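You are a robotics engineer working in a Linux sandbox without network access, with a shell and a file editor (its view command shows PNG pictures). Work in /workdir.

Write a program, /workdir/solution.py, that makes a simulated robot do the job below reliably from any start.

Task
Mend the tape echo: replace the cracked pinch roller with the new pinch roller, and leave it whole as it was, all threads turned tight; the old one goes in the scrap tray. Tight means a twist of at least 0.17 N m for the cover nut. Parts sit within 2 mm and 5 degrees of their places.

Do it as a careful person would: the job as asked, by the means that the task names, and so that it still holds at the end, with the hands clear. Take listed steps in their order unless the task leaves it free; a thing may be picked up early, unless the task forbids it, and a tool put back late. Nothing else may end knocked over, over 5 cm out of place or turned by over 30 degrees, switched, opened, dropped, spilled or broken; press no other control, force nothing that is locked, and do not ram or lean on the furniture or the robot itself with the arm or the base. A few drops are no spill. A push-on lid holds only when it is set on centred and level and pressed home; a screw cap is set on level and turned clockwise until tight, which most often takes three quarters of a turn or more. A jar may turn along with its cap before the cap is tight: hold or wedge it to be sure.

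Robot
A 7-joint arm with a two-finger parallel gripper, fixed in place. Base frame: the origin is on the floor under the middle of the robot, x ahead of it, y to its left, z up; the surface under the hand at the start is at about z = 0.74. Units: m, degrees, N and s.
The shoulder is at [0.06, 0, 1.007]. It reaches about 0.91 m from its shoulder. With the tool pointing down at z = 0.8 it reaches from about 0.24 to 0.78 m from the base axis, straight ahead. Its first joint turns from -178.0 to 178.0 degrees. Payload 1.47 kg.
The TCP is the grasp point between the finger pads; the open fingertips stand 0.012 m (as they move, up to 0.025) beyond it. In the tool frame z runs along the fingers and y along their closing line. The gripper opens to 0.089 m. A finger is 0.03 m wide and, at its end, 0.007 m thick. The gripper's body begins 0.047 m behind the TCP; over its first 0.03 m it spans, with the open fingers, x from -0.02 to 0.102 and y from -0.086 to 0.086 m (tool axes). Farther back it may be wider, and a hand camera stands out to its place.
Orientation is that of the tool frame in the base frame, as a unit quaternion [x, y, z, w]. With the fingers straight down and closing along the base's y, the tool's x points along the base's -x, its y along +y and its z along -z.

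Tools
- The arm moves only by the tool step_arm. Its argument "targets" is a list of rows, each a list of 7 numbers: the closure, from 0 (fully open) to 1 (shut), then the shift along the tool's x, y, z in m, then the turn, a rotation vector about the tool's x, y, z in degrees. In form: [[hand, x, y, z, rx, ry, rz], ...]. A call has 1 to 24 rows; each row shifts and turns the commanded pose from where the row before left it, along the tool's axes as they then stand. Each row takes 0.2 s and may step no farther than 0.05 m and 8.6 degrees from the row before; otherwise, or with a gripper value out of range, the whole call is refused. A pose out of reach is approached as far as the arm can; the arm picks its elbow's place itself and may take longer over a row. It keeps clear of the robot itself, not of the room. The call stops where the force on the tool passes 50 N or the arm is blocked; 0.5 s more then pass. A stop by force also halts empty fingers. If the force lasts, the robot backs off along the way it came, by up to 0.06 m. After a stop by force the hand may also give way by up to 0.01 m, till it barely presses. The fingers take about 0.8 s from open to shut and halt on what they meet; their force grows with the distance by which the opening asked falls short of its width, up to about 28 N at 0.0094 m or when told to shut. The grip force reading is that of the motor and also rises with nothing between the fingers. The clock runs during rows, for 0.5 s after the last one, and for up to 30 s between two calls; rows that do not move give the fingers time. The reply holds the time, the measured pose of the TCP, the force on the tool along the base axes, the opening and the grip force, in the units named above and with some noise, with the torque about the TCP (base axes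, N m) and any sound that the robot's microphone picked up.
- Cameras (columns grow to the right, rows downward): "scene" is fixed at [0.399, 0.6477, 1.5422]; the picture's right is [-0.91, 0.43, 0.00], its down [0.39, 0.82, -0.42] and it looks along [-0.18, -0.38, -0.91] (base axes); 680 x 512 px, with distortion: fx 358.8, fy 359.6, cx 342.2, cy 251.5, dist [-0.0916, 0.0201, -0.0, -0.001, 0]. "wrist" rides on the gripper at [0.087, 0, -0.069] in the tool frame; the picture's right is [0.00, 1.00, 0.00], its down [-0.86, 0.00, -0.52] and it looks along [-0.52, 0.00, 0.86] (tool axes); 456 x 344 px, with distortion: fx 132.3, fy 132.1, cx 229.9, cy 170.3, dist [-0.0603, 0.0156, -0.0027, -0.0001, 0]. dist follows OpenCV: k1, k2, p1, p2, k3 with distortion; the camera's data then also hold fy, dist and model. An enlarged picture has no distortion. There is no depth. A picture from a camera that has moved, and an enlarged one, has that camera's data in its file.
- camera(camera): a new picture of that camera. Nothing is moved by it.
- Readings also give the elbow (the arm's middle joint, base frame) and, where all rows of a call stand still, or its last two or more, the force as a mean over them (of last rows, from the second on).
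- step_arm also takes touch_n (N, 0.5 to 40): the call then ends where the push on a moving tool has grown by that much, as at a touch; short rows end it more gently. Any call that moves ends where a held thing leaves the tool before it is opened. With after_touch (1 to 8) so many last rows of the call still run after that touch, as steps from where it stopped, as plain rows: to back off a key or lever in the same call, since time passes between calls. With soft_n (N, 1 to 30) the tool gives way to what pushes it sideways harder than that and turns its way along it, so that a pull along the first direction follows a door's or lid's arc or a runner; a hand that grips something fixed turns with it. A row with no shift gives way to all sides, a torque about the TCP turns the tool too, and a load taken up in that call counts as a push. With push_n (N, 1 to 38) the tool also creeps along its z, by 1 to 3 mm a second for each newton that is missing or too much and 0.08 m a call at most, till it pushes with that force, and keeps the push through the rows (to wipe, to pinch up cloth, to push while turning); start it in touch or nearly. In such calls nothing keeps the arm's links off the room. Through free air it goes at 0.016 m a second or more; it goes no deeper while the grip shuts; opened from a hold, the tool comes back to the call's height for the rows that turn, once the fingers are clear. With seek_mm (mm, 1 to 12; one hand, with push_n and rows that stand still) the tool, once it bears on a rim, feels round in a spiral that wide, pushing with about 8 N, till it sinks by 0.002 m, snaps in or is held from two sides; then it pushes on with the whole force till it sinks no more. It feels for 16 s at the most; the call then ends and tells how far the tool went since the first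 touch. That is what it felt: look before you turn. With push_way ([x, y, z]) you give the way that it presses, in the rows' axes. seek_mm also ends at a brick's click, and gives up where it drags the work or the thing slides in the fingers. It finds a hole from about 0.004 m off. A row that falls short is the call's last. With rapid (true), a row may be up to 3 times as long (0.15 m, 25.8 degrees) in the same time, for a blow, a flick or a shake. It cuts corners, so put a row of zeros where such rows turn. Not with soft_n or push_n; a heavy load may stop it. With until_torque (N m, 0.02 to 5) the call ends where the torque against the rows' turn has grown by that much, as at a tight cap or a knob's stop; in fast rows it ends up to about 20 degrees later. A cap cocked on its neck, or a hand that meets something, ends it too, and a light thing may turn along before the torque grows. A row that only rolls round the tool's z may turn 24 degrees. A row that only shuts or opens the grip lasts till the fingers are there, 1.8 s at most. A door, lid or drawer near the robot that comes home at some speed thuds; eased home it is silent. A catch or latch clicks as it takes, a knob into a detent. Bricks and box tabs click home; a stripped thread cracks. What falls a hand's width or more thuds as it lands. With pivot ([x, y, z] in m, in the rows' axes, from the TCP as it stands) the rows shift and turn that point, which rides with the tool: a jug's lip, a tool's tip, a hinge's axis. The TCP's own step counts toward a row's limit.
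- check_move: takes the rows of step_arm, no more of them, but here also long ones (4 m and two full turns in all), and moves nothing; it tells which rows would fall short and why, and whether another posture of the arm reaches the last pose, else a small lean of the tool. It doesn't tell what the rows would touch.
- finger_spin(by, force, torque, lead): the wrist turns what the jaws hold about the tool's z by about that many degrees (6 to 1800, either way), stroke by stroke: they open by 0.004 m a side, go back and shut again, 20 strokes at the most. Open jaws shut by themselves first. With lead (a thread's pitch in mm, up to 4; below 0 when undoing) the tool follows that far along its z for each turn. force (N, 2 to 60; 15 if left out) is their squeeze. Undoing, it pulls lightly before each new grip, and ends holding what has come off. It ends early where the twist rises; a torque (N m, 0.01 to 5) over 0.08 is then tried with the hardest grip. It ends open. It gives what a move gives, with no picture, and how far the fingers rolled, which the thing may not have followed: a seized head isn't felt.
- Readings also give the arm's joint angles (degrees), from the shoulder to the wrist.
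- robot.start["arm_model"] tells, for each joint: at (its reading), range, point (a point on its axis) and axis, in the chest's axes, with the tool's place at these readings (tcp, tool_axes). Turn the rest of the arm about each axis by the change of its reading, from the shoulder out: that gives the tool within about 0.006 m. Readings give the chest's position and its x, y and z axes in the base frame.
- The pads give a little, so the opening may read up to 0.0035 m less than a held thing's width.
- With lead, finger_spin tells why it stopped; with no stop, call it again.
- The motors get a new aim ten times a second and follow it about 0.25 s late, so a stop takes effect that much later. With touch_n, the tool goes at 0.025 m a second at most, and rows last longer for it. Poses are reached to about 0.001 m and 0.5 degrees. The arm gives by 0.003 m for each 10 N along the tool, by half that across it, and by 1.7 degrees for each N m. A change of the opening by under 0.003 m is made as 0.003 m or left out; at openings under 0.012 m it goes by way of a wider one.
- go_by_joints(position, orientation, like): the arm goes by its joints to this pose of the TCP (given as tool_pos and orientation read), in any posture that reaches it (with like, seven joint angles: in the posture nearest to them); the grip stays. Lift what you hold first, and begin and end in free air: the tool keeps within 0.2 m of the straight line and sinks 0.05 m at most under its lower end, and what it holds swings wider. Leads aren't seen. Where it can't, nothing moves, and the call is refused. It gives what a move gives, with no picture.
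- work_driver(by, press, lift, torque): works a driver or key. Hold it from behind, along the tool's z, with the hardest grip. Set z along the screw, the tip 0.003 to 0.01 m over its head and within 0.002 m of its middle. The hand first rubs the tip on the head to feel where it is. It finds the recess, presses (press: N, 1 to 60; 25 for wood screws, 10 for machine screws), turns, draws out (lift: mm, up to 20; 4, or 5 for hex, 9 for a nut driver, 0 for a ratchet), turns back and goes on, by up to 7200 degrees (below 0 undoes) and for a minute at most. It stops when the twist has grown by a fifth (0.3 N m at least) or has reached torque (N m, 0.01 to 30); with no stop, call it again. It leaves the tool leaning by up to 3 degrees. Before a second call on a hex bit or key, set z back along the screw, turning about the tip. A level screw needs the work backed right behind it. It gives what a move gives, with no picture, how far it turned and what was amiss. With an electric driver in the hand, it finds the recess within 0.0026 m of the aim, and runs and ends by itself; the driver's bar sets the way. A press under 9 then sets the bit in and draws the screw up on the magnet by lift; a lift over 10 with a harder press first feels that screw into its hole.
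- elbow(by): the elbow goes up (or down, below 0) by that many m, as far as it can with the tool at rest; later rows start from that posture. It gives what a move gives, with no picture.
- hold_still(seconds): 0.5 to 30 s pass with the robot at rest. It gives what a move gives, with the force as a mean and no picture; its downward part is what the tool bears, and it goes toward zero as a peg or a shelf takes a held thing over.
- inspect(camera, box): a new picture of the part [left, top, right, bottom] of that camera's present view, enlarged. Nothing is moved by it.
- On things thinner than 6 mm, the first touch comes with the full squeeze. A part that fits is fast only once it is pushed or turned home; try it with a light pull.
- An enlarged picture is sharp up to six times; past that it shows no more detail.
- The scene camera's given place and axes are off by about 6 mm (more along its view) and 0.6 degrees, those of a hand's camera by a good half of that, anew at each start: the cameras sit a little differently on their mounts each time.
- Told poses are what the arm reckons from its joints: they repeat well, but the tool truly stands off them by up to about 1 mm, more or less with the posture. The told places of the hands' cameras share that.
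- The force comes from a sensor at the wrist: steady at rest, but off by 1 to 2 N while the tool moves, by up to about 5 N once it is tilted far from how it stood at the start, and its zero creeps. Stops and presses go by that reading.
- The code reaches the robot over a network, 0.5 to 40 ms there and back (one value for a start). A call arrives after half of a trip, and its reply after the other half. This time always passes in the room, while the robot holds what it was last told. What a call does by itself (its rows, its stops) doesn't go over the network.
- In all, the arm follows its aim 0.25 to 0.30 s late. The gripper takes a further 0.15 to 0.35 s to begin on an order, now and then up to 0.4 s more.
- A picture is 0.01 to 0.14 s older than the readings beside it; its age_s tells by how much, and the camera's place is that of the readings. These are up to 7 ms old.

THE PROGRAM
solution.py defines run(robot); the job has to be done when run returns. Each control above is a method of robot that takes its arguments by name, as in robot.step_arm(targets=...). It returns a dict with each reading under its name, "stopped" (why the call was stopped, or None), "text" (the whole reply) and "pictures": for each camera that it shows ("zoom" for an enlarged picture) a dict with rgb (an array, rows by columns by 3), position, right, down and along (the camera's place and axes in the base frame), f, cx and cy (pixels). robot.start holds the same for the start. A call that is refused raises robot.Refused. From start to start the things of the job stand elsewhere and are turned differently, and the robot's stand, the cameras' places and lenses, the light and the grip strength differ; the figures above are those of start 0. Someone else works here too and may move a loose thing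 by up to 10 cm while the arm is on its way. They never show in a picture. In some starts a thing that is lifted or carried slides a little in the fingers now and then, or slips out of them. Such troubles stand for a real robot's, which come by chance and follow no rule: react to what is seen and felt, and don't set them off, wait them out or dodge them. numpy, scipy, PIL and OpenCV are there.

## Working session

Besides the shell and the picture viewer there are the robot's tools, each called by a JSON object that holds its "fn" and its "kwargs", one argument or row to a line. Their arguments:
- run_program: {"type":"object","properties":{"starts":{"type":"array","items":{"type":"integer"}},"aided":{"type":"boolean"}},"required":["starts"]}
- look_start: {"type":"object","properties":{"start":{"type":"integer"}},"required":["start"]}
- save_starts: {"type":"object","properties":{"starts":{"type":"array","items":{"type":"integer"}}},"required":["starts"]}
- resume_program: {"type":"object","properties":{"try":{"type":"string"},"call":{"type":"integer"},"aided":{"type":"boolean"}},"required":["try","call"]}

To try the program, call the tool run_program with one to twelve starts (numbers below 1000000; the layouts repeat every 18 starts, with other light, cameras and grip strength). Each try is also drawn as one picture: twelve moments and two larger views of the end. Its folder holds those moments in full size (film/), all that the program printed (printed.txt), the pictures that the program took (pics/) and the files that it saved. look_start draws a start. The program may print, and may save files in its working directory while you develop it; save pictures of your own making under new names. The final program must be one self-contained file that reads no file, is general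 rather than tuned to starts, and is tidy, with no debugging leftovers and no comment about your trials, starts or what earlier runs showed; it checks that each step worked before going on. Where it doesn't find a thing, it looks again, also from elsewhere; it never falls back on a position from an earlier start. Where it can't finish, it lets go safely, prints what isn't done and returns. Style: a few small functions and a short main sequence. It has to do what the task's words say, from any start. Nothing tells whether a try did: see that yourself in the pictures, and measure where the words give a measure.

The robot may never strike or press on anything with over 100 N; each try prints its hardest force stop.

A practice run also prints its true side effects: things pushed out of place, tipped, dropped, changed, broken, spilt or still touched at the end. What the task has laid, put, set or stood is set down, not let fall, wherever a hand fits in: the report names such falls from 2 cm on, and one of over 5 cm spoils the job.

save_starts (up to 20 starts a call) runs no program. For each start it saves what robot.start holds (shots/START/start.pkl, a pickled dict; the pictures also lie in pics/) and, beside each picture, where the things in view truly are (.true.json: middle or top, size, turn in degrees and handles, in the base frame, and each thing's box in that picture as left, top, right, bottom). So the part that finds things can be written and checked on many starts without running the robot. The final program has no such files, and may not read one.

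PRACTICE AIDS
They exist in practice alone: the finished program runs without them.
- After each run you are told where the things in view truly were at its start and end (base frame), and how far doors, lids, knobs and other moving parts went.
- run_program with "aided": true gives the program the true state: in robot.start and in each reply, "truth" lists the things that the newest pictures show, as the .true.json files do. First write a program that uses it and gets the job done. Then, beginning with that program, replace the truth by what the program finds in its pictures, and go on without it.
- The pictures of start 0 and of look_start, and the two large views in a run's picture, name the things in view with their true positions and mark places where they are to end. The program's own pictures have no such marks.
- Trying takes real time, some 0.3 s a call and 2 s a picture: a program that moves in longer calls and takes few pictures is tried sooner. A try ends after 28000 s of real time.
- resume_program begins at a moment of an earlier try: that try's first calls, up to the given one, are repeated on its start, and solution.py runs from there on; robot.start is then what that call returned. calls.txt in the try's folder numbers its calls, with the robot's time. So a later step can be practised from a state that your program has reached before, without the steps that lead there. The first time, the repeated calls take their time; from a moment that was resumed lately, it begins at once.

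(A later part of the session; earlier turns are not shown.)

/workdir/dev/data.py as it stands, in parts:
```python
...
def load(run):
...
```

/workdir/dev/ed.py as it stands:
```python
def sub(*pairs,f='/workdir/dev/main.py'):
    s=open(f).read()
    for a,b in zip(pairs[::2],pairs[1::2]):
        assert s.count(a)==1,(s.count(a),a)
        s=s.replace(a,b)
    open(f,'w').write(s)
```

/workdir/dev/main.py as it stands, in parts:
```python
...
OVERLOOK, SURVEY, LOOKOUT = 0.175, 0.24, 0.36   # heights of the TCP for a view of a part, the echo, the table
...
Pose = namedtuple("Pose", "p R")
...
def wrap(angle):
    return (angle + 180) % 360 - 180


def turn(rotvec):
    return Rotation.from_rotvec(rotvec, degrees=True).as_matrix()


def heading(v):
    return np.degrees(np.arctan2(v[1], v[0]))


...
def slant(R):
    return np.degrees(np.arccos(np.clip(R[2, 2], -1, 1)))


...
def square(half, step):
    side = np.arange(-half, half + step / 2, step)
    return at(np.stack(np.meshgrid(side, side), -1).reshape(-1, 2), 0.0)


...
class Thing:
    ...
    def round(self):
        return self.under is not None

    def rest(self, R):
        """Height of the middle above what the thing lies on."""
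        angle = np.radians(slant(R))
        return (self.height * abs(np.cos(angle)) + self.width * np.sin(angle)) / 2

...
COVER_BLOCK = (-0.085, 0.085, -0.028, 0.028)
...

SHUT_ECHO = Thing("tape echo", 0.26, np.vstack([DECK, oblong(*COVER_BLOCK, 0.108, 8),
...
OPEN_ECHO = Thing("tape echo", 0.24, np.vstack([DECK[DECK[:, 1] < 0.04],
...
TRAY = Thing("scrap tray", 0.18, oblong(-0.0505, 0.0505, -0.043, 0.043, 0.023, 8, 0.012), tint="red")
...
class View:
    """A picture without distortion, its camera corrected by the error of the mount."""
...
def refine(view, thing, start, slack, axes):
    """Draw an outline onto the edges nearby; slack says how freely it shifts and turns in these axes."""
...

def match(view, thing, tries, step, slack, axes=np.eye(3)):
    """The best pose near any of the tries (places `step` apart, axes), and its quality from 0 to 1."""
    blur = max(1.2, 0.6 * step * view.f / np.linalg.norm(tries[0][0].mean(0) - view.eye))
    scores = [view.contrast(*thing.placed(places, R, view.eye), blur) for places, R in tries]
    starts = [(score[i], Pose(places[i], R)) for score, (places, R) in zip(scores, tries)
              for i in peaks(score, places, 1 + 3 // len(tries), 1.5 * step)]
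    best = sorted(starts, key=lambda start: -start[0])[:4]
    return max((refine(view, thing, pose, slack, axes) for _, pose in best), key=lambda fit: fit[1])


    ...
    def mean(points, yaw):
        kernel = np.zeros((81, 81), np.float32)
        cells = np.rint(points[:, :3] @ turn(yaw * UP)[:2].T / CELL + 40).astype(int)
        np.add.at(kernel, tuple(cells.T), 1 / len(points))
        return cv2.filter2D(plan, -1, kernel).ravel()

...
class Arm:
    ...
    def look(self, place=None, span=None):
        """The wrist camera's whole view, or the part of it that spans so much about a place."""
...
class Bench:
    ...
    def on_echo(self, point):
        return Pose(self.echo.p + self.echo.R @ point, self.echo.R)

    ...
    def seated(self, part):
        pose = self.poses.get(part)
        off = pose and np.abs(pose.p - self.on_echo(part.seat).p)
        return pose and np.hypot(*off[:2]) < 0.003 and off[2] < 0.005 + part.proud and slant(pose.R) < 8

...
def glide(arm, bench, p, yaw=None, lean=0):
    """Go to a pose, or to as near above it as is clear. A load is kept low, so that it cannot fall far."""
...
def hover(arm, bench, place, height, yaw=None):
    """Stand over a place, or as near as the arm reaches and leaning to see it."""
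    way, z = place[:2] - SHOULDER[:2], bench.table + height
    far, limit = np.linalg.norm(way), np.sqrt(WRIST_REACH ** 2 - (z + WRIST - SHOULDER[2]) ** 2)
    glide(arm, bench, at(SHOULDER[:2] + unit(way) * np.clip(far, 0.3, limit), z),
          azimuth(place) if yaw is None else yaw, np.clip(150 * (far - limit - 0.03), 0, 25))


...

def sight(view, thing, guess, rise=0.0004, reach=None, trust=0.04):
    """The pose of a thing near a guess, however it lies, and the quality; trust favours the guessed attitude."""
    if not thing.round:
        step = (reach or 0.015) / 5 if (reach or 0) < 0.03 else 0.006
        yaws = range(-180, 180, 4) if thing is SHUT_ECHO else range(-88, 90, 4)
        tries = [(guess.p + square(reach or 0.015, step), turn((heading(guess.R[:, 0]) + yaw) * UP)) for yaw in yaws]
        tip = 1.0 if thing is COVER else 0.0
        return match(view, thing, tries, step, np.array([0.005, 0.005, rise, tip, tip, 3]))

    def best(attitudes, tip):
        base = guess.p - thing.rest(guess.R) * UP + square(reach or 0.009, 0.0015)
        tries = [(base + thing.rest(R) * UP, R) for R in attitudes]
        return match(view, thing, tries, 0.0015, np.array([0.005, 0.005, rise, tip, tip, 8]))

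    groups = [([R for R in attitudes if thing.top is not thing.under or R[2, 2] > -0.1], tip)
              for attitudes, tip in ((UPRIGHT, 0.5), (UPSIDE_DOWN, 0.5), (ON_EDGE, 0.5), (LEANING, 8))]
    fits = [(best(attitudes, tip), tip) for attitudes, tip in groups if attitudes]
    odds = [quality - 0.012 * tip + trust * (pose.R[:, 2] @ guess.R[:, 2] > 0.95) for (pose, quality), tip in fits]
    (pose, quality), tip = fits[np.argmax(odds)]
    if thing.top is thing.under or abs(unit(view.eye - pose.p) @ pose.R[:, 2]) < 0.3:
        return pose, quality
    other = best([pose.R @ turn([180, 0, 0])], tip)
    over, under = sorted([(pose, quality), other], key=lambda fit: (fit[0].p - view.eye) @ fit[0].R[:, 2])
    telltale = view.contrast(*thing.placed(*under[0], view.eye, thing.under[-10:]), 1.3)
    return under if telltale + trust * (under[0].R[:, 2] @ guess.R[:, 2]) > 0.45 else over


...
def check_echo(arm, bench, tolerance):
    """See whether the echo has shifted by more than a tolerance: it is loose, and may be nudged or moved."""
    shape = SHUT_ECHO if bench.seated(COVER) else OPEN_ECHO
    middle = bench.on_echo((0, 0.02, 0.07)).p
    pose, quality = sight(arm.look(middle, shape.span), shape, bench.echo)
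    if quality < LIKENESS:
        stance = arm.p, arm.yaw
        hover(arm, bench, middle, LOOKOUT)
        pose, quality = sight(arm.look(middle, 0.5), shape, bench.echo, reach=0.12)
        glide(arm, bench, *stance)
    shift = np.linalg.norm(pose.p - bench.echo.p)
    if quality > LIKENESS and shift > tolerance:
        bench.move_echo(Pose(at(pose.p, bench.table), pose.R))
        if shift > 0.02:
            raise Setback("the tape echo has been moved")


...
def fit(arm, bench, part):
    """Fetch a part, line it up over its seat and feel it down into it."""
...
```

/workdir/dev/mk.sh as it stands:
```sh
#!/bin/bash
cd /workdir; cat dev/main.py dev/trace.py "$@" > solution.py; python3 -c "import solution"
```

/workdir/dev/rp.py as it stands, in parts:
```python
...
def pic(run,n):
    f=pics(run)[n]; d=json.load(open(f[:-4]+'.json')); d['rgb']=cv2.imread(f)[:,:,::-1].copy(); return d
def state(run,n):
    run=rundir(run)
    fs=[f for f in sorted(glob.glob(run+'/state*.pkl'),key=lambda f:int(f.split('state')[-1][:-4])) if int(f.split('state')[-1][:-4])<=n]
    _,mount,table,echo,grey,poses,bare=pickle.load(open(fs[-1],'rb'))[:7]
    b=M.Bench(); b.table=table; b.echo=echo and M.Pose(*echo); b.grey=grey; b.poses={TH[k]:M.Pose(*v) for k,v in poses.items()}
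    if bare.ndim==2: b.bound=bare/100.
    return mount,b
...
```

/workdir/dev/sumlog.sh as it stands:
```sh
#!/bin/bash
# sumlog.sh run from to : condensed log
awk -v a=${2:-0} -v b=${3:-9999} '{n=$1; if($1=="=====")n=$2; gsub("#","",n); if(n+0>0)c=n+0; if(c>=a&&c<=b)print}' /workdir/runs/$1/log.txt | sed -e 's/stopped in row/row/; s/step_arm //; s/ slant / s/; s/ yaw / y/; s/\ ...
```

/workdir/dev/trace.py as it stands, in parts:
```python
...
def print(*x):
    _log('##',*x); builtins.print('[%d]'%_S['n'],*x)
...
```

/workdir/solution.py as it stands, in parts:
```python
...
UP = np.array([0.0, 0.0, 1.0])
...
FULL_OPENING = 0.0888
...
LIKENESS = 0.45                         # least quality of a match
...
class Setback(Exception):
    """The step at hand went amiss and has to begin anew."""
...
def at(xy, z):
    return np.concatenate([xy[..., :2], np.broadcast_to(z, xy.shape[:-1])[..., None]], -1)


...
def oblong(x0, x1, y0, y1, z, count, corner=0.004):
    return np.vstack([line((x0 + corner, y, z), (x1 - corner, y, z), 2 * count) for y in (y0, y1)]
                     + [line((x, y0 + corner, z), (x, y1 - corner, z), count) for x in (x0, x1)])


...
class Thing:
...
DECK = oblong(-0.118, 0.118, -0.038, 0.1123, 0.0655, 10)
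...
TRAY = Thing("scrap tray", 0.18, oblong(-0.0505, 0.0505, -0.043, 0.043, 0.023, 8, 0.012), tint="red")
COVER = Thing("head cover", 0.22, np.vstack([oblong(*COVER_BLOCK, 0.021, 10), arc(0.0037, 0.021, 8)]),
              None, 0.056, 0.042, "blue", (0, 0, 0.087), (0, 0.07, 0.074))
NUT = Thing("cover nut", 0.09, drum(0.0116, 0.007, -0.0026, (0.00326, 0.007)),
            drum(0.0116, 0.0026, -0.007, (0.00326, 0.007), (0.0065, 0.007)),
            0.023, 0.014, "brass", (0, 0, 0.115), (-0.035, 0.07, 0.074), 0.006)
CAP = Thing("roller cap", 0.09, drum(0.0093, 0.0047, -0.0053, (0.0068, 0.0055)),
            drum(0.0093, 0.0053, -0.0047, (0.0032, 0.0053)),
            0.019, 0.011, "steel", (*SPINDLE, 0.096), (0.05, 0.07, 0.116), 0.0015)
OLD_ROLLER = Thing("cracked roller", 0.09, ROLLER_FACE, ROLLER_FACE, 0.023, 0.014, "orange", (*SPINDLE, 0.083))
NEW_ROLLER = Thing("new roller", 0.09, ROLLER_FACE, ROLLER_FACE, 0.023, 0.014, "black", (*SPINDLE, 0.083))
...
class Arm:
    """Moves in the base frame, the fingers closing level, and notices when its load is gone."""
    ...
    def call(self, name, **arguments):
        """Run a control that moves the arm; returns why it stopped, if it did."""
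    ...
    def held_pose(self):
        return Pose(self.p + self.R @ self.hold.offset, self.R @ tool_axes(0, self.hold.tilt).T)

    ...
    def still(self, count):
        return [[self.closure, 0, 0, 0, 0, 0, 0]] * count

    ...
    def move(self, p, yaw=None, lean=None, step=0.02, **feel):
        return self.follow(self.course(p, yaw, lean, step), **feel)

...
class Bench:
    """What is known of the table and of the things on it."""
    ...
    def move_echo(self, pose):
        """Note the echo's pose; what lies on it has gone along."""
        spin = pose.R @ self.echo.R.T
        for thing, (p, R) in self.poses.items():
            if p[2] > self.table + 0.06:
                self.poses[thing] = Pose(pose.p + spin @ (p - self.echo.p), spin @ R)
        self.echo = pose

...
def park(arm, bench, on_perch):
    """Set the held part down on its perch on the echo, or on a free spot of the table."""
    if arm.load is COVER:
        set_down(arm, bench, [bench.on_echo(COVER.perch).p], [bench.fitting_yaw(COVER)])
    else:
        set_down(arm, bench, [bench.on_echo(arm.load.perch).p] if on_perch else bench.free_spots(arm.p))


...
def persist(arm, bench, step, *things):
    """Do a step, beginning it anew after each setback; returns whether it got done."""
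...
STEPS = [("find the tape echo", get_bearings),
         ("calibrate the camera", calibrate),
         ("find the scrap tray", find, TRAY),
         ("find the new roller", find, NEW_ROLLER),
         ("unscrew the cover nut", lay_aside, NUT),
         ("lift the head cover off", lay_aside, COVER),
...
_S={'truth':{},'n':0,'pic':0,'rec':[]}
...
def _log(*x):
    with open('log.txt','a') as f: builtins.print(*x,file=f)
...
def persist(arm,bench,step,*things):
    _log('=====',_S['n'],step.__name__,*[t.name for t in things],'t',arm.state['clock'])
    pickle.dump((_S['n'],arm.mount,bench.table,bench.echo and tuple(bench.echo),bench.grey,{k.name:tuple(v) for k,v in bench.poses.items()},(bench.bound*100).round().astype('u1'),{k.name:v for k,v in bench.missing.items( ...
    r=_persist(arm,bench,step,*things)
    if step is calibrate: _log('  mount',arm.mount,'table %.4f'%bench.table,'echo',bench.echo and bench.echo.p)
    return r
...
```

```bash
cd /workdir/dev; cat > v2.py <<'EOF'
import glob,pickle,numpy as np,sys
import main as M
for r in sorted(sum((glob.glob('../runs/'+a) for a in sys.argv[1:]),[])):
    rec=pickle.load(open(r+'/rec.pkl','rb')); out=[]
    for n,name,p,R,q,eye,axes,f,c,truth in rec:
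        if name=='tape echo' and n>45:
            E=truth['tape echo']; RE=M.turn(E['yaw']*M.UP)
            e=(p-(np.array(E['centre'])-RE@[0,0.036,0]))@RE*1000
            out.append('%d%s%s %.1f,%.1f q%d'%(n,'S' if truth['head cover']['centre'][2]<0.83 else 'O','h' if eye[2]>1.02 else 'l',e[0],e[1],q*100))
    print(r[8:],' | '.join(out))
EOF
python3 v2.py '026*'; python3 rp.py 026_start10 3 456 245 260 $(grep 'tape echo' ../runs/026_start10/log.txt | sed -n '6,9p' | awk '{print substr($1,2)}')
```

```text
026_start10 62Sh 1.1,-0.4 q63 | 90Sh 1.1,-0.5 q59 | 115Oh 1.1,-0.6 q81 | 142Oh 1.1,-0.1 q83 | 170Oh 1.1,-0.4 q74 | 187Ol 0.7,-0.5 q61 | 201Oh 1.0,-0.2 q72 | 216Ol 0.7,-4.6 q77 | 245Oh 1.0,-0.3 q95 | 260Ol 0.3,-3.1 q54 | 286Oh 1.1,-0.5 q73 | 310Sh 0.8,0.4 q61 | 325Sl 0.9,-0.7 q57
026_start11 62Sh 0.2,0.3 q62 | 90Sh 0.2,0.1 q66 | 115Oh 0.1,0.5 q96 | 142Oh 0.1,0.5 q96 | 169Oh 0.1,0.7 q96 | 185Ol 0.2,0.2 q88 | 203Oh 0.2,0.3 q95 | 218Ol 0.3,-0.5 q80 | 235Oh 0.4,0.6 q95 | 262Sh 0.1,0.4 q62 | 277Sl -0.1,0.1 q61
026_start12 62Sh -0.3,0.8 q63 | 89Sh 0.1,0.7 q60 | 114Oh -0.4,0.3 q95 | 143Oh -0.4,0.4 q94 | 171Oh -0.4,0.5 q97 | 188Ol -0.5,-0.6 q62 | 202Oh -0.1,0.2 q95 | 217Ol -0.5,-2.2 q60 | 244Oh -0.2,0.3 q94 | 271Sh -0.0,0.0 q68 | 286Sl -0.3,0.0 q60
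026_start13 62Sh -0.6,0.3 q62 | 90Sh -0.4,0.4 q64 | 115Oh -0.5,0.5 q94 | 142Oh -0.7,0.0 q96 | 170Oh -0.5,0.4 q97 | 187Ol -0.7,-0.2 q86 | 197Oh -0.5,0.3 q95 | 212Ol -0.6,-0.2 q88 | 232Oh -0.6,0.5 q95 | 262Sh -0.8,0.1 q59 | 277Sl -0.9,0.1 q61
026_start14 66Sh -0.1,-0.3 q61 | 94Sh -0.2,-0.2 q62 | 119Oh -0.2,-0.5 q90 | 146Oh 0.1,-0.2 q96 | 174Oh -0.5,0.7 q92 | 190Ol -0.2,0.2 q60 | 206Oh -0.5,0.6 q95 | 221Ol -0.4,-0.2 q59 | 240Oh -0.7,0.7 q96 | 265Sh -0.6,0.3 q60 | 280Sl -0.2,0.4 q62
026_start15 62Sh -0.7,0.3 q62 | 90Sh -0.6,0.4 q60 | 115Oh -1.2,0.4 q95 | 142Oh -1.2,0.4 q97 | 170Oh -1.3,0.1 q97 | 186Ol -1.1,-0.7 q66 | 204Oh -1.1,0.2 q95 | 219Ol -1.3,-0.9 q64 | 243Oh -1.2,0.2 q95 | 273Sh -1.4,-0.0 q68 | 288Sl -1.4,-0.6 q59
026_start16 62Sh 0.1,-0.7 q63 | 90Sh -0.1,-0.4 q58 | 115Oh -0.3,-0.8 q92 | 142Oh -0.2,-0.5 q91 | 170Oh -0.1,-0.8 q95 | 187Ol -0.4,-1.4 q81 | 202Oh -0.3,-0.5 q92 | 219Ol -0.7,-1.8 q71 | 244Oh -0.1,-0.6 q92 | 274Sh 0.3,-0.9 q62 | 289Sl 0.1,-0.8 q63
026_start17 62Sh 0.0,0.4 q61 | 89Sh 0.2,0.3 q61 | 114Oh 0.1,0.4 q93 | 141Oh 0.0,-0.0 q95 | 169Oh -0.0,0.1 q95 | 186Ol -0.1,-1.3 q62 | 202Oh -0.1,0.0 q93 | 217Ol 0.0,-0.9 q63 | 242Oh -0.0,-0.1 q93 | 272Sh -0.2,0.1 q69 | 287Sl -0.1,-0.0 q60
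026_start9 62Sh -1.2,0.8 q61 | 89Sh -1.4,0.6 q67 | 114Oh -1.8,0.5 q95 | 141Oh -1.5,0.2 q97 | 169Oh -1.5,0.4 q96 | 194Oh -1.7,0.3 q96 | 211Ol -1.8,0.6 q81 | 224Oh -1.8,0.1 q95 | 239Ol -1.5,0.6 q82 | 264Oh -1.7,0.2 q95 | 291Sh -1.3,0.7 q61 | 306Sl -2.0,4.9 q53
```

View /workdir/dev/a.png

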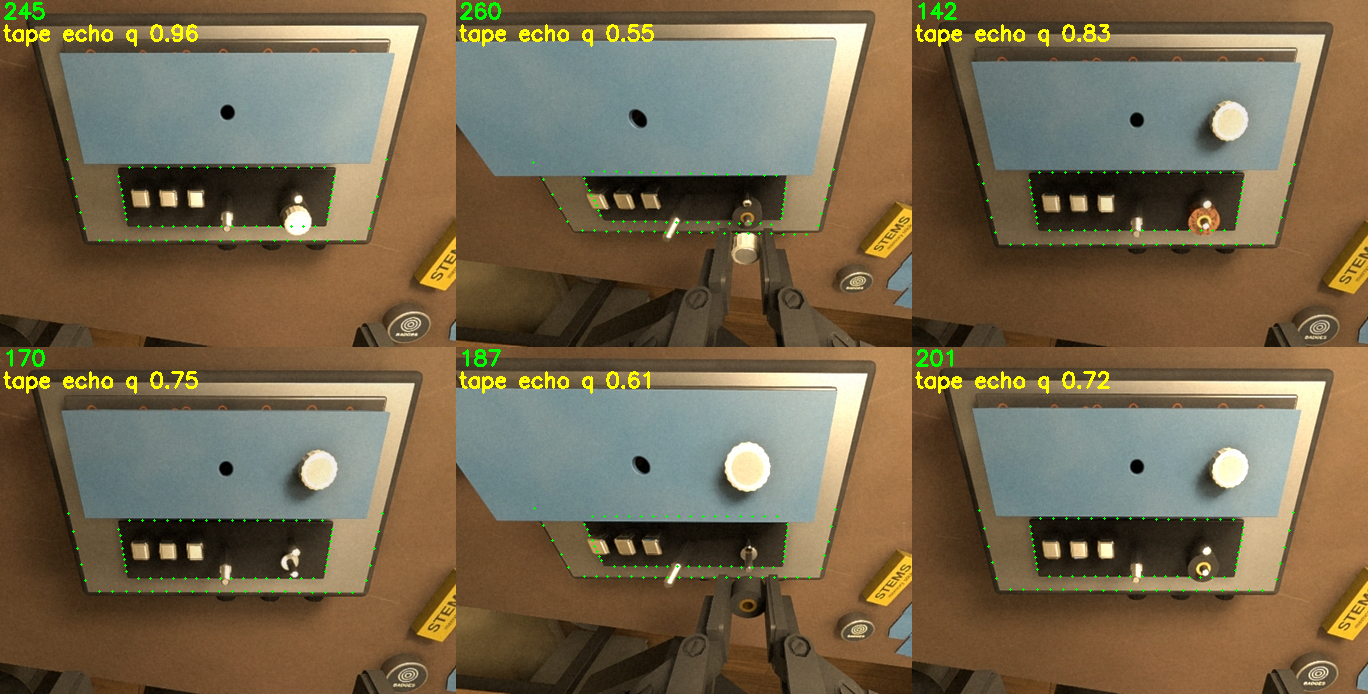

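```bash
cd /workdir/dev; cat > v3.py <<'EOF'
import glob,pickle,numpy as np,sys,collections
import main as M, rp
full=M.OPEN_ECHO.top.copy()
var={'old':full,'new':full[(full[:,1]<0.025)|(full[:,2]<0.066)]}
res=collections.defaultdict(list)
for r in sorted(glob.glob('../runs/026*')+glob.glob('../runs/024*')):
    rec=pickle.load(open(r+'/rec.pkl','rb')); r=r.replace('..','/workdir'); last=None
    for n,name,p,R,q,eye,axes,f,c,truth in rec:
        if name=='tape echo' and n>45 and truth['head cover']['centre'][2]>0.83:
            E=truth['tape echo']; RE=M.turn(E['yaw']*M.UP); o=np.array(E['centre'])-RE@[0,0.036,0]; o[2]=p[2]
            v=M.View(rp.pic(r,n),np.zeros(6)); v.eye,v.axes=eye,axes
            for k,t in var.items():
                M.OPEN_ECHO.top=t
                pose,q=M.sight(v,M.OPEN_ECHO,M.Pose(o,RE))
                res[k,eye[2]>1.02].append([*((pose.p-o)@RE*1000)[:2],q,M.wrap(M.heading(pose.R[:,0])-E['yaw'])])
for k,v in res.items(): v=np.array(v); print(k,len(v),'mean',v.mean(0).round(2),'sd',v.std(0).round(2),'min',v.min(0).round(2),'max',v.max(0).round(2))
EOF
time python3 v3.py; python3 rp.py 026_start9 2 456 291 306
```

```text
('old', np.True_) 79 mean [-0.09 -0.12  0.94  0.22] sd [0.74 0.51 0.05 0.22] min [-1.77 -1.33  0.72 -0.3 ] max [1.11 0.76 0.98 0.64]
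('new', np.True_) 79 mean [-0.09 -0.28  0.96  0.21] sd [0.74 0.53 0.02 0.22] min [-1.77 -1.58  0.89 -0.32] max [1.1  0.62 0.99 0.6 ]
('old', np.False_) 31 mean [-0.25 -0.88  0.75  0.26] sd [0.6  1.11 0.1  0.36] min [-1.76 -4.61  0.59 -0.28] max [0.71 0.69 0.88 1.47]
('new', np.False_) 31 mean [-0.25 -0.43  0.83  0.27] sd [0.59 0.54 0.02 0.21] min [-1.79 -1.61  0.77 -0.12] max [0.7  0.5  0.86 0.71]
real	0m35.364s
user	0m35.302s
sys	0m0.087s
```

```bash
cd /workdir/dev; cat > v4.py <<'EOF'
import glob,pickle,numpy as np,sys
for r in sorted(sum((glob.glob('../runs/'+a) for a in sys.argv[1:]),[])):
    rec=pickle.load(open(r+'/rec.pkl','rb')); log=open(r+'/log.txt').read().split('\n')
    holds={int(l.split()[0][1:]):l for l in log if ' hold [' in l}
    last={}; out=[]; heldat={}
    for n,name,p,R,q,eye,axes,f,c,truth in rec:
        if n in holds: heldat[name.split()[-1]+name[0]]=n
        for k,t in truth.items():
            c=np.array(t['centre']); key=k.split()[-1]+k[0]
            if k in last and np.linalg.norm(c-last[k][0])>0.004 and heldat.get(key,-1)<last[k][1]: out.append('%d %s %s'%(n,k,((c-last[k][0])*1000).round()))
            if k not in last or np.linalg.norm(c-last[k][0])>0.004 or n in holds and heldat.get(key)==n: last[k]=(c,n)
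    sl=[(n,l.split('hold')[1][:32]) for n,l in holds.items() if abs(float(l.split('tilt')[2].split()[0]))>5]
    print(r[8:],out,sl)
EOF
python3 v4.py '024*' '026*' '018*' '019*' | cut -c1-420
```

```text
018_start1 [] []
018_start8 [] [(421, ' [ 0.2 -1.1 19.4] tilt 89.0 kept')]
019_start2 [] []
019_start3 [] []
019_start4 [] [(290, ' [-11.3   0.5  23.2] tilt 60.1 k'), (296, ' [-11.5   0.5  23.3] tilt 60.4 k')]
019_start8 [] [(132, ' [-11.7  -0.   22.9] tilt 60.1 k'), (137, ' [-11.8   0.   23. ] tilt 60.2 k'), (195, ' [-9.4 -0.  21.7] tilt 24.1 kept'), (248, ' [-11.2   0.   21.1] tilt 36.1 k'), (253, ' [-11.3   0.1  21.1] tilt 36.2 k')]
024_start0 ['326 tape echo [ 3. -3.  0.]', '326 new pinch roller [ 3. -3.  0.]'] [(284, ' [-2.2 -0.2 23.1] tilt -16.4 kep'), (286, ' [-2.1 -0.1 23. ] tilt -16.3 kep'), (290, ' [-2.1 -0.3 23. ] tilt -16.0 kep')]
024_start2 [] [(183, ' [ 0.1 -0.1 23.3] tilt 14.8 kept'), (187, ' [ 0.  -0.1 23.3] tilt 14.9 kept')]
024_start3 [] []
024_start5 [] []
024_start6 [] []
024_start7 [] []
026_start10 [] []
026_start11 [] []
026_start12 [] []
026_start13 [] []
026_start14 [] []
026_start15 [] []
026_start16 [] []
026_start17 [] []
026_start9 [] [(183, ' [ 0.7  0.1 23.2] tilt -15.2 kep'), (187, ' [ 0.5  0.1 23.4] tilt -15.1 kep')]
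```

```bash
cd /workdir/dev; python3 - <<'EOF'
from ed import sub
sub('''OPEN_ECHO = Thing("tape echo", 0.24, np.vstack([DECK[DECK[:, 1] < 0.04],
                                                oblong(-0.0811, 0.0811, -0.0234, 0.0252, 0.0688, 8)]))''',
'''OPEN_ECHO = Thing("tape echo", 0.24, np.vstack([DECK[DECK[:, 1] < 0.04], PLATE[PLATE[:, 1] < 0.025]]))''',
'''ROLLER_FACE =''','''PLATE = oblong(-0.0811, 0.0811, -0.0234, 0.0252, 0.0688, 8)
ROLLER_FACE =''',
'''    check_echo(arm, bench, 0)
''','''    bench.move_echo(check_echo(arm, bench))
''',
'''def check_echo(arm, bench, tolerance):
    """See whether the echo has shifted by more than a tolerance: it is loose, and may be nudged or moved."""''',
'''def check_echo(arm, bench):
    """The echo's pose, seen afresh: it is loose, and may be nudged or moved."""''',
'''    shift = np.linalg.norm(pose.p - bench.echo.p)
    if quality > LIKENESS and shift > tolerance:
        bench.move_echo(Pose(at(pose.p, bench.table), pose.R))
        if shift > 0.02:
            raise Setback("the tape echo has been moved")
''','''    pose = Pose(at(pose.p, bench.table), pose.R) if quality > LIKENESS else bench.echo
    if np.linalg.norm(pose.p - bench.echo.p) > 0.008:
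        bench.move_echo(pose)
        raise Setback("the tape echo has been moved")
    return pose
''',
'''    if arm.load is COVER:       # it hides the echo, which has to be seen afresh
        park(arm, bench, True)
''','''    if arm.load:                # after a setback the echo is surveyed anew, with the hand empty
        park(arm, bench, False)
''',
'''        check_echo(arm, bench, 0.004)
''','''        check_echo(arm, bench)
''',
'''    arm.move(arm.p + 0.012 * UP, step=0.001 if seated else 0.003, **({"soft_n": 2} if seated and part is CAP else {}))
''','''    if seated and part is CAP:
        arm.move(arm.p + 0.023 * UP, step=0.001, soft_n=2)
    else:
        arm.move(arm.p + 0.012 * UP, step=0.001 if seated else 0.003)
''',
'''    if "snap" not in arm.sounds and touch_top''','''    arm.call("step_arm", targets=arm.still(10), push_n=1, soft_n=1)
    if "snap" not in arm.sounds and touch_top''')
EOF
cat > inject.py <<'EOF'

# ======== drop injection ========
import random
_I={'left':0,'rng':random.Random(1)}
_call=Arm.call
def _inject_call(self,name,**k):
    if name=='step_arm' and self.load and _I['left'] and self.load.name in _I['who'] and 'push_n' not in k:
        rows=k['targets']; d=np.cumsum([np.linalg.norm(r[1:4]) for r in rows])
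        if d[-1]<_I['after']: _I['after']-=d[-1]
        else:
            n=int(np.searchsorted(d,_I['after'])); _I['left']-=1; _I['after']=_I['rng'].uniform(*_I['span'])
            c=1-(self.load.width+0.012)/FULL_OPENING
            rows=rows[:min(n+1,20)]+[[c,0,0,0,0,0,0]]*1+[[1,0,0,0,0,0,0]]*1
            self.state=self.robot.step_arm(targets=rows[:-1]); self.robot.hold_still(seconds=0.5); self.state=self.robot.step_arm(targets=rows[-1:])
            _log('!! DROP',_S['n'],self.load.name,'at',((self.held_pose().p-_I['bench'].echo.p)@_I['bench'].echo.R*1000).round(),self.state.get('heard'),self.opening)
            part=self.load; self.lost,self.load=self.load,None; _I['dropped']=part
            raise Setback('injected drop of the %s'%part.name)
    return _call(self,name,**k)
Arm.call=_inject_call
def _arm_drop(bench,part,lo,hi):
    _I.update(left=1,who=[part.name],span=(lo,hi),bench=bench); _I['after']=_I['rng'].uniform(lo,hi)
def _trial(arm,bench,step,part,lo,hi):
    n=_S['n']; _arm_drop(bench,part,lo,hi); ok=persist(arm,bench,step,part); _I['left']=0
    print('TRIAL',step.__name__,part.name,'ok' if ok else 'FAILED',_S['n']-n,'calls'); return ok
EOF
cat > mkres.py <<'EOF'
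"""mkres.py run call exp.py : build solution.py that resumes at a step boundary and runs experiment(arm,bench)"""
import sys,pickle,base64,zlib,os,json,glob
run,n=sys.argv[1:3]; rd='/workdir/runs/'+run
st=pickle.load(open('%s/state%03d.pkl'%(rd,int(n)),'rb'))
blob=base64.b64encode(zlib.compress(pickle.dumps(st))).decode()
open('/workdir/dev/extra_res.py','w').write('''
import base64,zlib
def _resume(robot):
    n,mount,table,echo,grey,poses,bound,missing,eye,sight=pickle.loads(zlib.decompress(base64.b64decode("%s")))
    TH={t.name:t for t in (TRAY,COVER,NUT,CAP,OLD_ROLLER,NEW_ROLLER)}
    _S['n']=n
    st=robot.hold_still(seconds=0.5); st=dict(st); st['pictures']={'wrist':robot.camera(camera='wrist')['pictures']['wrist']}; robot.start=st
    arm,bench=Arm(robot),Bench(); arm.mount=mount; arm.eye,arm.sight=eye,sight; arm.closure=1-arm.opening/FULL_OPENING
    bench.table,bench.echo,bench.grey,bench.bound=table,Pose(*echo),grey,bound/100.
    bench.poses={TH[k]:Pose(*v) for k,v in poses.items()}; bench.missing={TH[k]:v for k,v in missing.items()}
    experiment(arm,bench)
def _rest(arm,bench,first):
    for step in STEPS[first:]:
        if not persist(arm,bench,*step[1:]): print('FAILED',step[0]); break
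    else: print('mended')
    persist(arm,bench,stand_clear)
_run=_resume
'''%blob)
os.system('/workdir/dev/mk.sh dev/extra_res.py '+' '.join('dev/'+e for e in sys.argv[3:]))
EOF
grep ===== ../runs/026_start13/log.txt | awk '{printf "%s %s %s|",$2,$3,$5}'
cat > x3.py <<'EOF'
def experiment(arm,bench):
    for i in range(4):
        if not _trial(arm,bench,lay_aside,COVER,0.05,0.15): break
        if not _trial(arm,bench,put_back,COVER,0.03,0.14): break
    persist(arm,bench,stand_clear)
EOF
```

```text
0 get_bearings 0.0|15 calibrate 21.7|31 find tray|41 find roller|59 lay_aside nut|87 lay_aside cover|112 lay_aside cap|137 scrap roller|167 put_back roller|194 press_on cap|229 put_back cover|259 screw_on nut|293 stand_clear 735.7|
```

```bash
cd /workdir/dev; python3 mkres.py 026_start13 87 inject.py x3.py
```

```text
(no output)
```

{"fn": "resume_program", "kwargs": {
  "try": "026_start13",
  "call": 87,
  "aided": true
}}

```text
start 13: the program ran to its end; ended at 920 s after 506 calls; force stops 0; side effects: none; picture: runs/027_start13/film.png
truly, at the start (base frame, m): tape echo middle [0.447, 0.119, 0.8], turned -97.0 degrees; new pinch roller middle [0.513, 0.474, 0.747], turned 156.0 degrees; head cover middle [0.412, 0.123, 0.827], turned -97.0 degrees; cover nut middle [0.412, 0.123, 0.855], turned -97.0 degrees; scrap tray top [0.35, 0.387, 0.744], turned -141.0 degrees; scrap tray middle [0.35, 0.387, 0.753], turned -141.0 degrees
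truly, at the end (base frame, m): tape echo middle [0.447, 0.119, 0.8], turned -97.0 degrees; new pinch roller middle [0.513, 0.474, 0.747], turned 156.0 degrees; head cover middle [0.415, 0.123, 0.843], turned -102.0 degrees; cover nut middle [0.486, 0.15, 0.821], turned -92.0 degrees; scrap tray top [0.35, 0.387, 0.744], turned -141.0 degrees; tape echo repeat knob middle [0.353, 0.088, 0.778], turned to 135.0 degrees (shut 0.0, open 270.0); tape echo time knob middle [0.359, 0.13, 0.778], turned to 135.0 degrees (shut 0.0, open 270.0); tape echo mix knob middle [0.348, 0.047, 0.778], turned to 135.0 degrees (shut 0.0, open 270.0); memory stick pack middle [0.47, -0.065, 0.748], turned -6.0 degrees; cased cassette middle [0.6, -0.079, 0.775], turned 0.0 degrees; badge tin middle [0.37, -0.065, 0.749], turned -78.0 degrees; tape echo leaflet middle [0.708, 0.27, 0.873], turned -93.0 degrees; blue card box left side middle [0.483, -0.151, 0.741], turned to 0.0 degrees (shut 90.0, open 0.0); blue card box left front ear middle [0.382, -0.151, 0.741], turned to -0.0 degrees (shut 90.0, open 0.0); blue card box left back ear middle [0.582, -0.151, 0.741], turned to 0.0 degrees (shut 90.0, open 0.0); scrap tray middle [0.35, 0.387, 0.753], turned -141.0 degrees
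truly, parts that move: tape echo time knob turns from 0 (shut) to 270 (open) degrees: 135 at the start, 135 to 135 on the way, 135 at the end; tape echo repeat knob turns from 0 (shut) to 270 (open) degrees: 135 at the start, 135 to 135 on the way, 135 at the end; tape echo mix knob turns from 0 (shut) to 270 (open) degrees: 135 at the start, 135 to 135 on the way, 135 at the end; blue card box left front ear turns from 90 (shut) to 0 (open) degrees: -0 at the start, -0 to -0 on the way, -0 at the end; blue card box left side turns from 90 (shut) to 0 (open) degrees: 0 at the start, 0 to 0 on the way, 0 at the end; blue card box left back ear turns from 90 (shut) to 0 (open) degrees: 0 at the start, 0 to 0 on the way, 0 at the end; blue card box front wall turns from 90 (shut) to 0 (open) degrees: -0 at the start, -0 to -0 on the way, -0 at the end; blue card box left lid wing turns from 90 (shut) to 0 (open) degrees: 0 at the start, 0 to 0 on the way, 0 at the end
[110] Setback: injected drop of the head cover
[148] TRIAL lay_aside head cover ok 59 calls
[169] Setback: injected drop of the head cover
[209] TRIAL put_back head cover ok 61 calls
[230] Setback: injected drop of the head cover
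[274] TRIAL lay_aside head cover ok 65 calls
[293] Setback: injected drop of the head cover
[334] TRIAL put_back head cover ok 60 calls
[355] Setback: injected drop of the head cover
[423] Setback: the head cover is not to be seen
[490] Setback: the head cover is not to be seen
[558] Setback: the head cover is not to be seen
[573] Setback: the tape echo has been moved
[580] Setback: the tape echo has been moved
[584] Setback: the tape echo has been moved
[591] Setback: the tape echo has been moved
[591] TRIAL lay_aside head cover FAILED 257 calls
```

```bash
cd /workdir; grep -A1 DROP runs/027_start13/log.txt | grep DROP; dev/sumlog.sh 027_start13 355 385 140; dev/sumlog.sh 027_start13 565 591 140; cd dev; python3 rp.py 027_start13 3 456 $(awk '/head cover q/{n=substr($1,2); if(n>355)print n}' ../runs/027_start13/log.txt | head -3) $(awk '/tape echo q/{n=substr($1,2); if(n>560)print n}' ../runs/027_start13/log.txt | head -3)
```

```text
!! DROP 110 head cover at [  0.   1. 154.] None 0.0
!! DROP 169 head cover at [ -0.   0. 154.] None 0.0
!! DROP 230 head cover at [ -0.  43. 154.] None 0.0
!! DROP 293 head cover at [  0.   1. 155.] None 0.0
!! DROP 355 head cover at [ -1.  -1. 154.] None 0.0
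 #359 head cover q 0.51 [0.4327 0.1071 0.8283] s0 y83.0 err [17.7 -15.9 -14.7] tilt 19 M 0.38 D 0.00
 #360 head cover q 0.32 [0.6528 -0.175 0.8284] s1 y90.4 err [237.8 -298. -14.6] tilt 19 M 0.00 D 0.00
 #361 head cover q 0.42 [0.4063 0.0811 0.7613] s0 y78.0 err [-8.7 -41.9 -81.7] tilt 19 M 0.00 D 0.00
 #362 head cover q 0.48 [0.3949 0.1392 0.7612] s0 y78.1 err [-20.1 16.2 -81.8] tilt 19 M 0.39 D 0.00
 #364 head cover q 0.43 [0.3802 0.147 0.7609] s0 y78.1 err [-34.8 24. -82.1] tilt 19 M 0.00 D 0.00
 364 pin_down head cover [0.3802 0.147 0.7609] err [-34.8 24. -82.1] tilt 19 M 0.00
 #366 head cover q 0.56 [0.4404 0.1029 0.8282] s0 y83.1 err [25.4 -20.1 -14.8] tilt 19 M 0.38 D 0.00
 #369 head cover q 0.47 [0.4491 0.087 0.826 ] s0 y77.8 err [34.1 -36. -17. ] tilt 19 M 0.00 D 0.00
 369 pin_down head cover [0.4491 0.087 0.826 ] err [34.1 -36. -17. ] tilt 19 M 0.00
 #372 head cover q 0.57 [0.4037 0.1278 0.8282] s0 y78.0 err [-11.3 4.8 -14.8] tilt 19 M 0.46 D 0.00
 #373 head cover q 0.30 [0.6527 -0.1758 0.8284] s1 y87.2 err [237.7 -298.8 -14.6] tilt 19 M 0.00 D 0.00
 #374 head cover q 0.42 [0.4059 0.0811 0.761 ] s0 y78.0 err [-9.1 -41.9 -82. ] tilt 19 M 0.00 D 0.00
 #375 head cover q 0.49 [0.3945 0.1397 0.7609] s0 y78.1 err [-20.5 16.7 -82.1] tilt 19 M 0.40 D 0.00
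 #377 head cover q 0.51 [0.398 0.1341 0.8265] s0 y78.1 err [-17. 11.1 -16.5] tilt 19 M 0.36 D 0.00
 #380 head cover q 0.70 [0.4111 0.1239 0.8348] s0 y78.1 err [-3.9 0.9 -8.2] tilt 19 M 0.57 D 0.00
 381 pin_down head cover [0.41 0.1287 0.8449] err [-5. 5.7 1.9] tilt 19 M 0.31
 #383 head cover q 0.43 [0.3803 0.1494 0.7615] s0 y78.0 err [-34.7 26.4 -81.5] tilt 19 M 0.00 D 0.00
 383 pin_down head cover [0.3803 0.1494 0.7615] err [-34.7 26.4 -81.5] tilt 19 M 0.00
 #566 head cover q 0.52 [0.3984 0.1328 0.8281] s0 y78.2 err [-16.6 9.8 -14.9] tilt 19 M 0.38 D 0.00
 #569 head cover q 0.73 [0.4108 0.1238 0.8353] s0 y77.9 err [-4.2 0.8 -7.7] tilt 19 M 0.60 D 0.00
 570 pin_down head cover [0.4096 0.1281 0.8447] err [-5.4 5.1 1.7] tilt 19 M 0.34
 #573 tape echo q 0.45 [0.3898 0.1293 0.7403] s0 y-101.9 
## Setback: the tape echo has been moved
 #577 tape echo q 0.42 [0.3954 0.1283 0.7403] s0 y-101.8 
 #579 tape echo q 0.54 [0.4798 0.0966 0.7404] s0 y-100.1 
## Setback: the tape echo has been moved
 #584 tape echo q 0.45 [0.4661 0.0963 0.7402] s0 y-102.0 
## Setback: the tape echo has been moved
 #588 tape echo q 0.44 [0.4674 0.0955 0.7403] s0 y-101.9 
 #590 tape echo q 0.66 [0.481 0.1159 0.7403] s0 y-96.7 
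## Setback: the tape echo has been moved
## TRIAL lay_aside head cover FAILED 257 calls
===== 591 stand_clear t 918.0
```

View /workdir/dev/a.png

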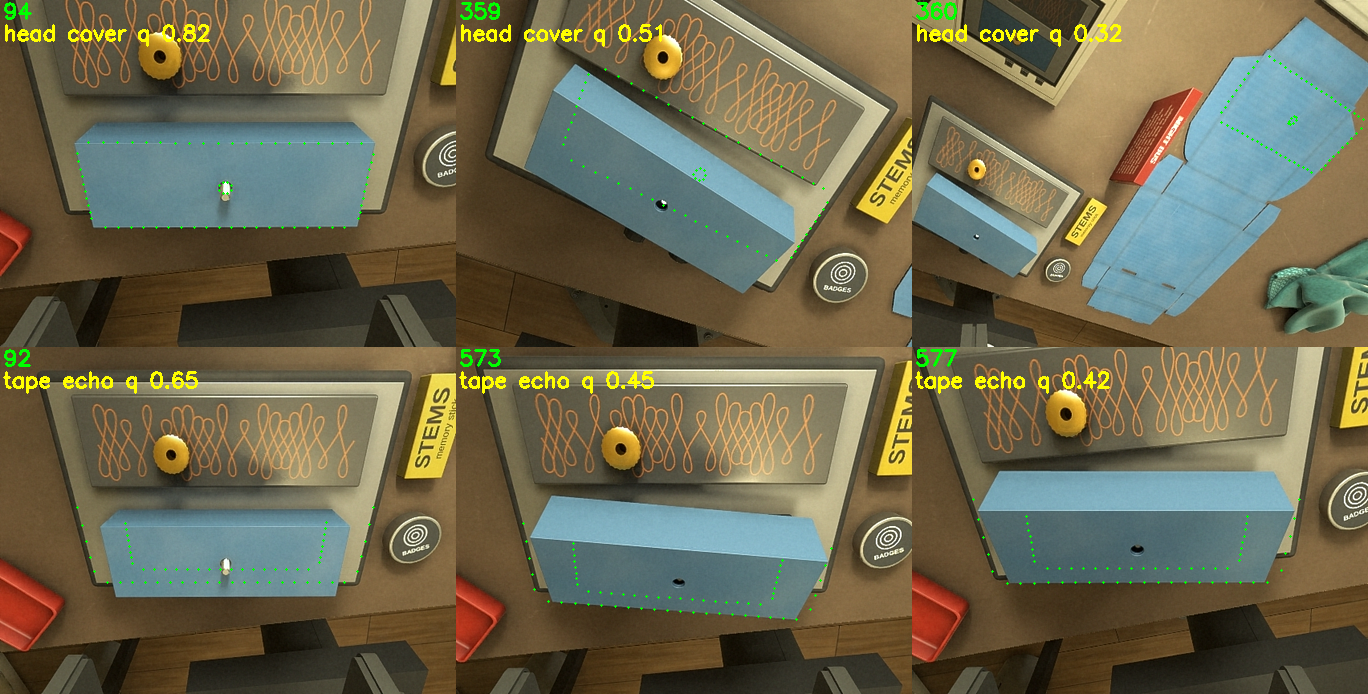

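```bash
cd /workdir/dev; python3 - <<'EOF'
from ed import sub
sub('''SHUT_ECHO = Thing("tape echo", 0.26, np.vstack([DECK, oblong(*COVER_BLOCK, 0.108, 8),
                                                oblong(-0.0987, 0.0987, 0.043, 0.0998, 0.074, 4)]))
OPEN_ECHO = Thing("tape echo", 0.24, np.vstack([DECK[DECK[:, 1] < 0.04], PLATE[PLATE[:, 1] < 0.025]]))
''','''ECHO = Thing("tape echo", 0.26, np.vstack([DECK, WINDOW, oblong(*COVER_BLOCK, 0.108, 8)]))
ECHO_FRONT = Thing("tape echo", 0.25, np.vstack([DECK[DECK[:, 1] < 0.04], PLATE[PLATE[:, 1] < 0.025]]))
ECHO_REAR = Thing("tape echo", 0.25, np.vstack([DECK[DECK[:, 1] > 0.0], WINDOW]))
''',
'''ROLLER_FACE =''','''WINDOW = oblong(-0.0987, 0.0987, 0.043, 0.0998, 0.074, 6)
ROLLER_FACE =''',
'''    shape = SHUT_ECHO if bench.seated(COVER) else OPEN_ECHO
    middle = bench.on_echo((0, 0.02, 0.07)).p
    pose, quality = sight(arm.look(middle, shape.span), shape, bench.echo)
    if quality < LIKENESS:
        stance = arm.p, arm.yaw
        hover(arm, bench, middle, LOOKOUT)
        pose, quality = sight(arm.look(middle, 0.5), shape, bench.echo, reach=0.12)
        glide(arm, bench, *stance)
    pose = Pose(at(pose.p, bench.table), pose.R) if quality > LIKENESS else bench.echo
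''','''    def seen(span, reach):
        view = arm.look(middle, span)
        pose, quality = best_fit(sight(view, side, bench.echo, reach=reach) for side in (ECHO_FRONT, ECHO_REAR))
        return Pose(at(pose.p, bench.table), pose.R) if quality > 0.6 else None

    middle, stance = bench.on_echo((0, 0.02, 0.07)).p, (arm.p, arm.yaw)
    pose = seen(ECHO_FRONT.span, 0.015)
    if not pose:
        hover(arm, bench, middle, LOOKOUT)
        pose = seen(0.5, 0.12) or bench.echo
        glide(arm, bench, *stance)
''',
'''    return max((refine(view, thing, pose, slack, axes) for _, pose in best), key=lambda fit: fit[1])
''','''    return best_fit(refine(view, thing, pose, slack, axes) for _, pose in best)
''',
'''def match(view''','''def best_fit(fits):
    return max(fits, key=lambda fit: fit[1])


def match(view''',
'''def sight(view, thing, guess, rise=0.0004, reach=None, trust=0.04):
    """The pose of a thing near a guess, however it lies, and the quality; trust favours the guessed attitude."""
    if not thing.round:
        step = (reach or 0.015) / 5 if (reach or 0) < 0.03 else 0.006
        yaws = range(-180, 180, 4) if thing is SHUT_ECHO else range(-88, 90, 4)
        tries = [(guess.p + square(reach or 0.015, step), turn((heading(guess.R[:, 0]) + yaw) * UP)) for yaw in yaws]
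        tip = 1.0 if thing is COVER else 0.0
        return match(view, thing, tries, step, np.array([0.005, 0.005, rise, tip, tip, 3]))

    def best(attitudes, tip):
        base = guess.p - thing.rest(guess.R) * UP + square(reach or 0.009, 0.0015)
''','''def sight(view, thing, guess, rise=0.0004, reach=None, trust=0.04):
    """The pose of a thing near a guess and the quality; rise says how unsure its height is."""
    if thing.round:
        return sight_round(view, thing, guess, rise, reach or 0.009, trust)
    reach, tip = reach or 0.015, 1.0 if thing is COVER else 0.0
    step, yaws = min(reach / 5, 0.006), range(-180, 180, 4) if thing is ECHO else range(-88, 90, 4)
    tries = [(guess.p + square(reach, step), turn((heading(guess.R[:, 0]) + yaw) * UP)) for yaw in yaws]
    pose, quality = match(view, thing, tries, step, np.array([0.005, 0.005, rise, tip, tip, 3]))
    if thing is not COVER or quality > 0.8:
        return pose, quality
    tries = [(guess.p + square(0.024, 0.003) + lift * UP, turn(yaw * UP) @ pose.R @ turn([roll, 0, 0]))
             for lift, yaw, roll in product((0, 0.015), (-4, 0, 4), range(-40, 41, 20))]
    askew = match(view, thing, tries, 0.003, np.array([0.005, 0.005, 0.01, 8, 8, 3]))
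    return askew if askew[1] > quality + 0.05 else (pose, quality)


def sight_round(view, thing, guess, rise, reach, trust):
    """The pose of a round part, however it lies, and the quality; trust favours the guessed attitude."""
    def best(attitudes, tip):
        base = guess.p - thing.rest(guess.R) * UP + square(reach, 0.0015)
''')
s=open('main.py').read().replace('SHUT_ECHO','ECHO'); open('main.py','w').write(s)
s=open('rp.py').read().replace('M.OPEN_ECHO','M.ECHO'); open('rp.py','w').write(s)
EOF
cat > v5.py <<'EOF'
import glob,pickle,numpy as np,sys,collections,time
import main as M, rp
r='/workdir/runs/027_start13'; rec=pickle.load(open(r+'/rec.pkl','rb'))
for n,name,p,R,q,eye,axes,f,c,truth in rec:
    if name=='head cover' and 355<n<440 and p[2]>0.8 and p[1]>0:
        v=M.View(rp.pic(r,n),np.zeros(6)); v.eye,v.axes=eye,axes; t=time.time()
        pose,q2=M.sight(v,M.COVER,M.Pose(p,R),0.003)
        print(n,'%.2f -> %.2f'%(q,q2),((pose.p-truth[name]['centre'])*1000).round(1),'slant %.1f'%M.slant(pose.R),'%.1f s'%(time.time()-t))
res=collections.defaultdict(list)
for r in sorted(glob.glob('../runs/026*')+glob.glob('../runs/027*')):
    rec=pickle.load(open(r+'/rec.pkl','rb')); r=r.replace('..','/workdir'); last=None
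    for n,name,p,R,q,eye,axes,f,c,truth in rec:
        if name=='tape echo' and n>45:
            E=truth['tape echo']; RE=M.turn(E['yaw']*M.UP); o=np.array(E['centre'])-RE@[0,0.036,0]; o[2]=p[2]
            v=M.View(rp.pic(r,n),np.zeros(6)); v.eye,v.axes=eye,axes
            z=truth['head cover']['centre'][2]
            for k,t in (('front',M.ECHO_FRONT),('rear',M.ECHO_REAR)):
                pose,q=M.sight(v,t,M.Pose(o,RE))
                res[k,'shut' if z<0.83 else 'open' if z<0.837 else 'askew',bool(eye[2]>1.02)].append([*((pose.p-o)@RE*1000)[:2],q])
for k,v in sorted(res.items()): v=np.array(v); print(k,len(v),'mean',v.mean(0).round(2),'sd',v.std(0).round(2),'min',v.min(0).round(2),'max',v.max(0).round(2))
EOF
python3 v5.py
```

```text
359 0.51 -> 0.95 [ 0.7  0.8 -0.1] slant 19.1 0.4 s
366 0.56 -> 0.86 [ 0.4  0.4 -0.2] slant 18.8 0.4 s
369 0.47 -> 0.64 [ 58.2 -15.8  -4.8] slant 11.9 0.4 s
372 0.57 -> 0.95 [0.4 0.8 0.4] slant 19.1 0.4 s
377 0.51 -> 0.94 [ 0.1  0.5 -0.2] slant 18.8 0.4 s
380 0.70 -> 0.77 [1.3 2.7 3.2] slant 15.4 0.4 s
392 0.46 -> 0.92 [ 0.7  0.1 -0.8] slant 18.9 0.4 s
400 0.42 -> 0.97 [-0.2  1.2 -0.1] slant 18.9 0.3 s
412 0.76 -> 0.84 [-5.7  1.6 -1.8] slant 0.9 0.2 s
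417 0.56 -> 0.93 [ 0.2  0.5 -0.1] slant 18.7 0.4 s
420 0.60 -> 0.75 [-9.4  3.4 -2.4] slant 21.2 0.4 s
426 0.50 -> 0.94 [0.6 0.8 0.4] slant 19.2 0.4 s
433 0.56 -> 0.85 [ 0.   0.3 -0.4] slant 18.7 0.4 s
436 0.51 -> 0.76 [ 63.3 -18.8 -11.2] slant 25.9 0.4 s
439 0.51 -> 0.95 [0.4 0.8 0.1] slant 19.1 0.4 s
('front', 'askew', True) 6 mean [-2.01 -7.7   0.46] sd [ 0.95 13.26  0.03] min [ -3.53 -22.01   0.44] max [-1.11 12.24  0.5 ]
('front', 'open', False) 19 mean [-0.39 -0.19  0.83] sd [0.67 0.41 0.02] min [-1.79 -0.95  0.8 ] max [0.7  0.5  0.86]
('front', 'open', True) 50 mean [-0.35  0.    0.96] sd [0.76 0.42 0.02] min [-1.77 -0.96  0.92] max [1.1  0.62 0.99]
('front', 'shut', False) 9 mean [ -1.41 -10.95   0.41] sd [8.64 4.99 0.04] min [-16.45 -18.07   0.35] max [11.37 -4.69  0.46]
('front', 'shut', True) 33 mean [ -0.34 -15.83   0.54] sd [0.72 0.82 0.02] min [ -1.82 -17.24   0.5 ] max [  1.27 -14.05   0.58]
('rear', 'askew', True) 6 mean [-0.43  2.6   0.65] sd [0.34 2.36 0.08] min [-0.89 -0.03  0.5 ] max [0.21 6.03 0.74]
('rear', 'open', False) 19 mean [ 3.85 -2.99  0.49] sd [5.   5.98 0.06] min [ -1.71 -14.94   0.39] max [10.45  5.03  0.6 ]
('rear', 'open', True) 50 mean [ -0.16 -11.33   0.58] sd [0.77 4.97 0.04] min [ -1.75 -15.81   0.5 ] max [1.23 0.08 0.65]
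('rear', 'shut', False) 9 mean [-0.31  3.46  0.79] sd [0.67 2.58 0.08] min [-1.55 -0.26  0.62] max [0.92 5.87 0.87]
('rear', 'shut', True) 33 mean [-0.28  3.15  0.74] sd [0.71 2.92 0.07] min [-1.98 -1.    0.62] max [1.32 6.14 0.83]
```

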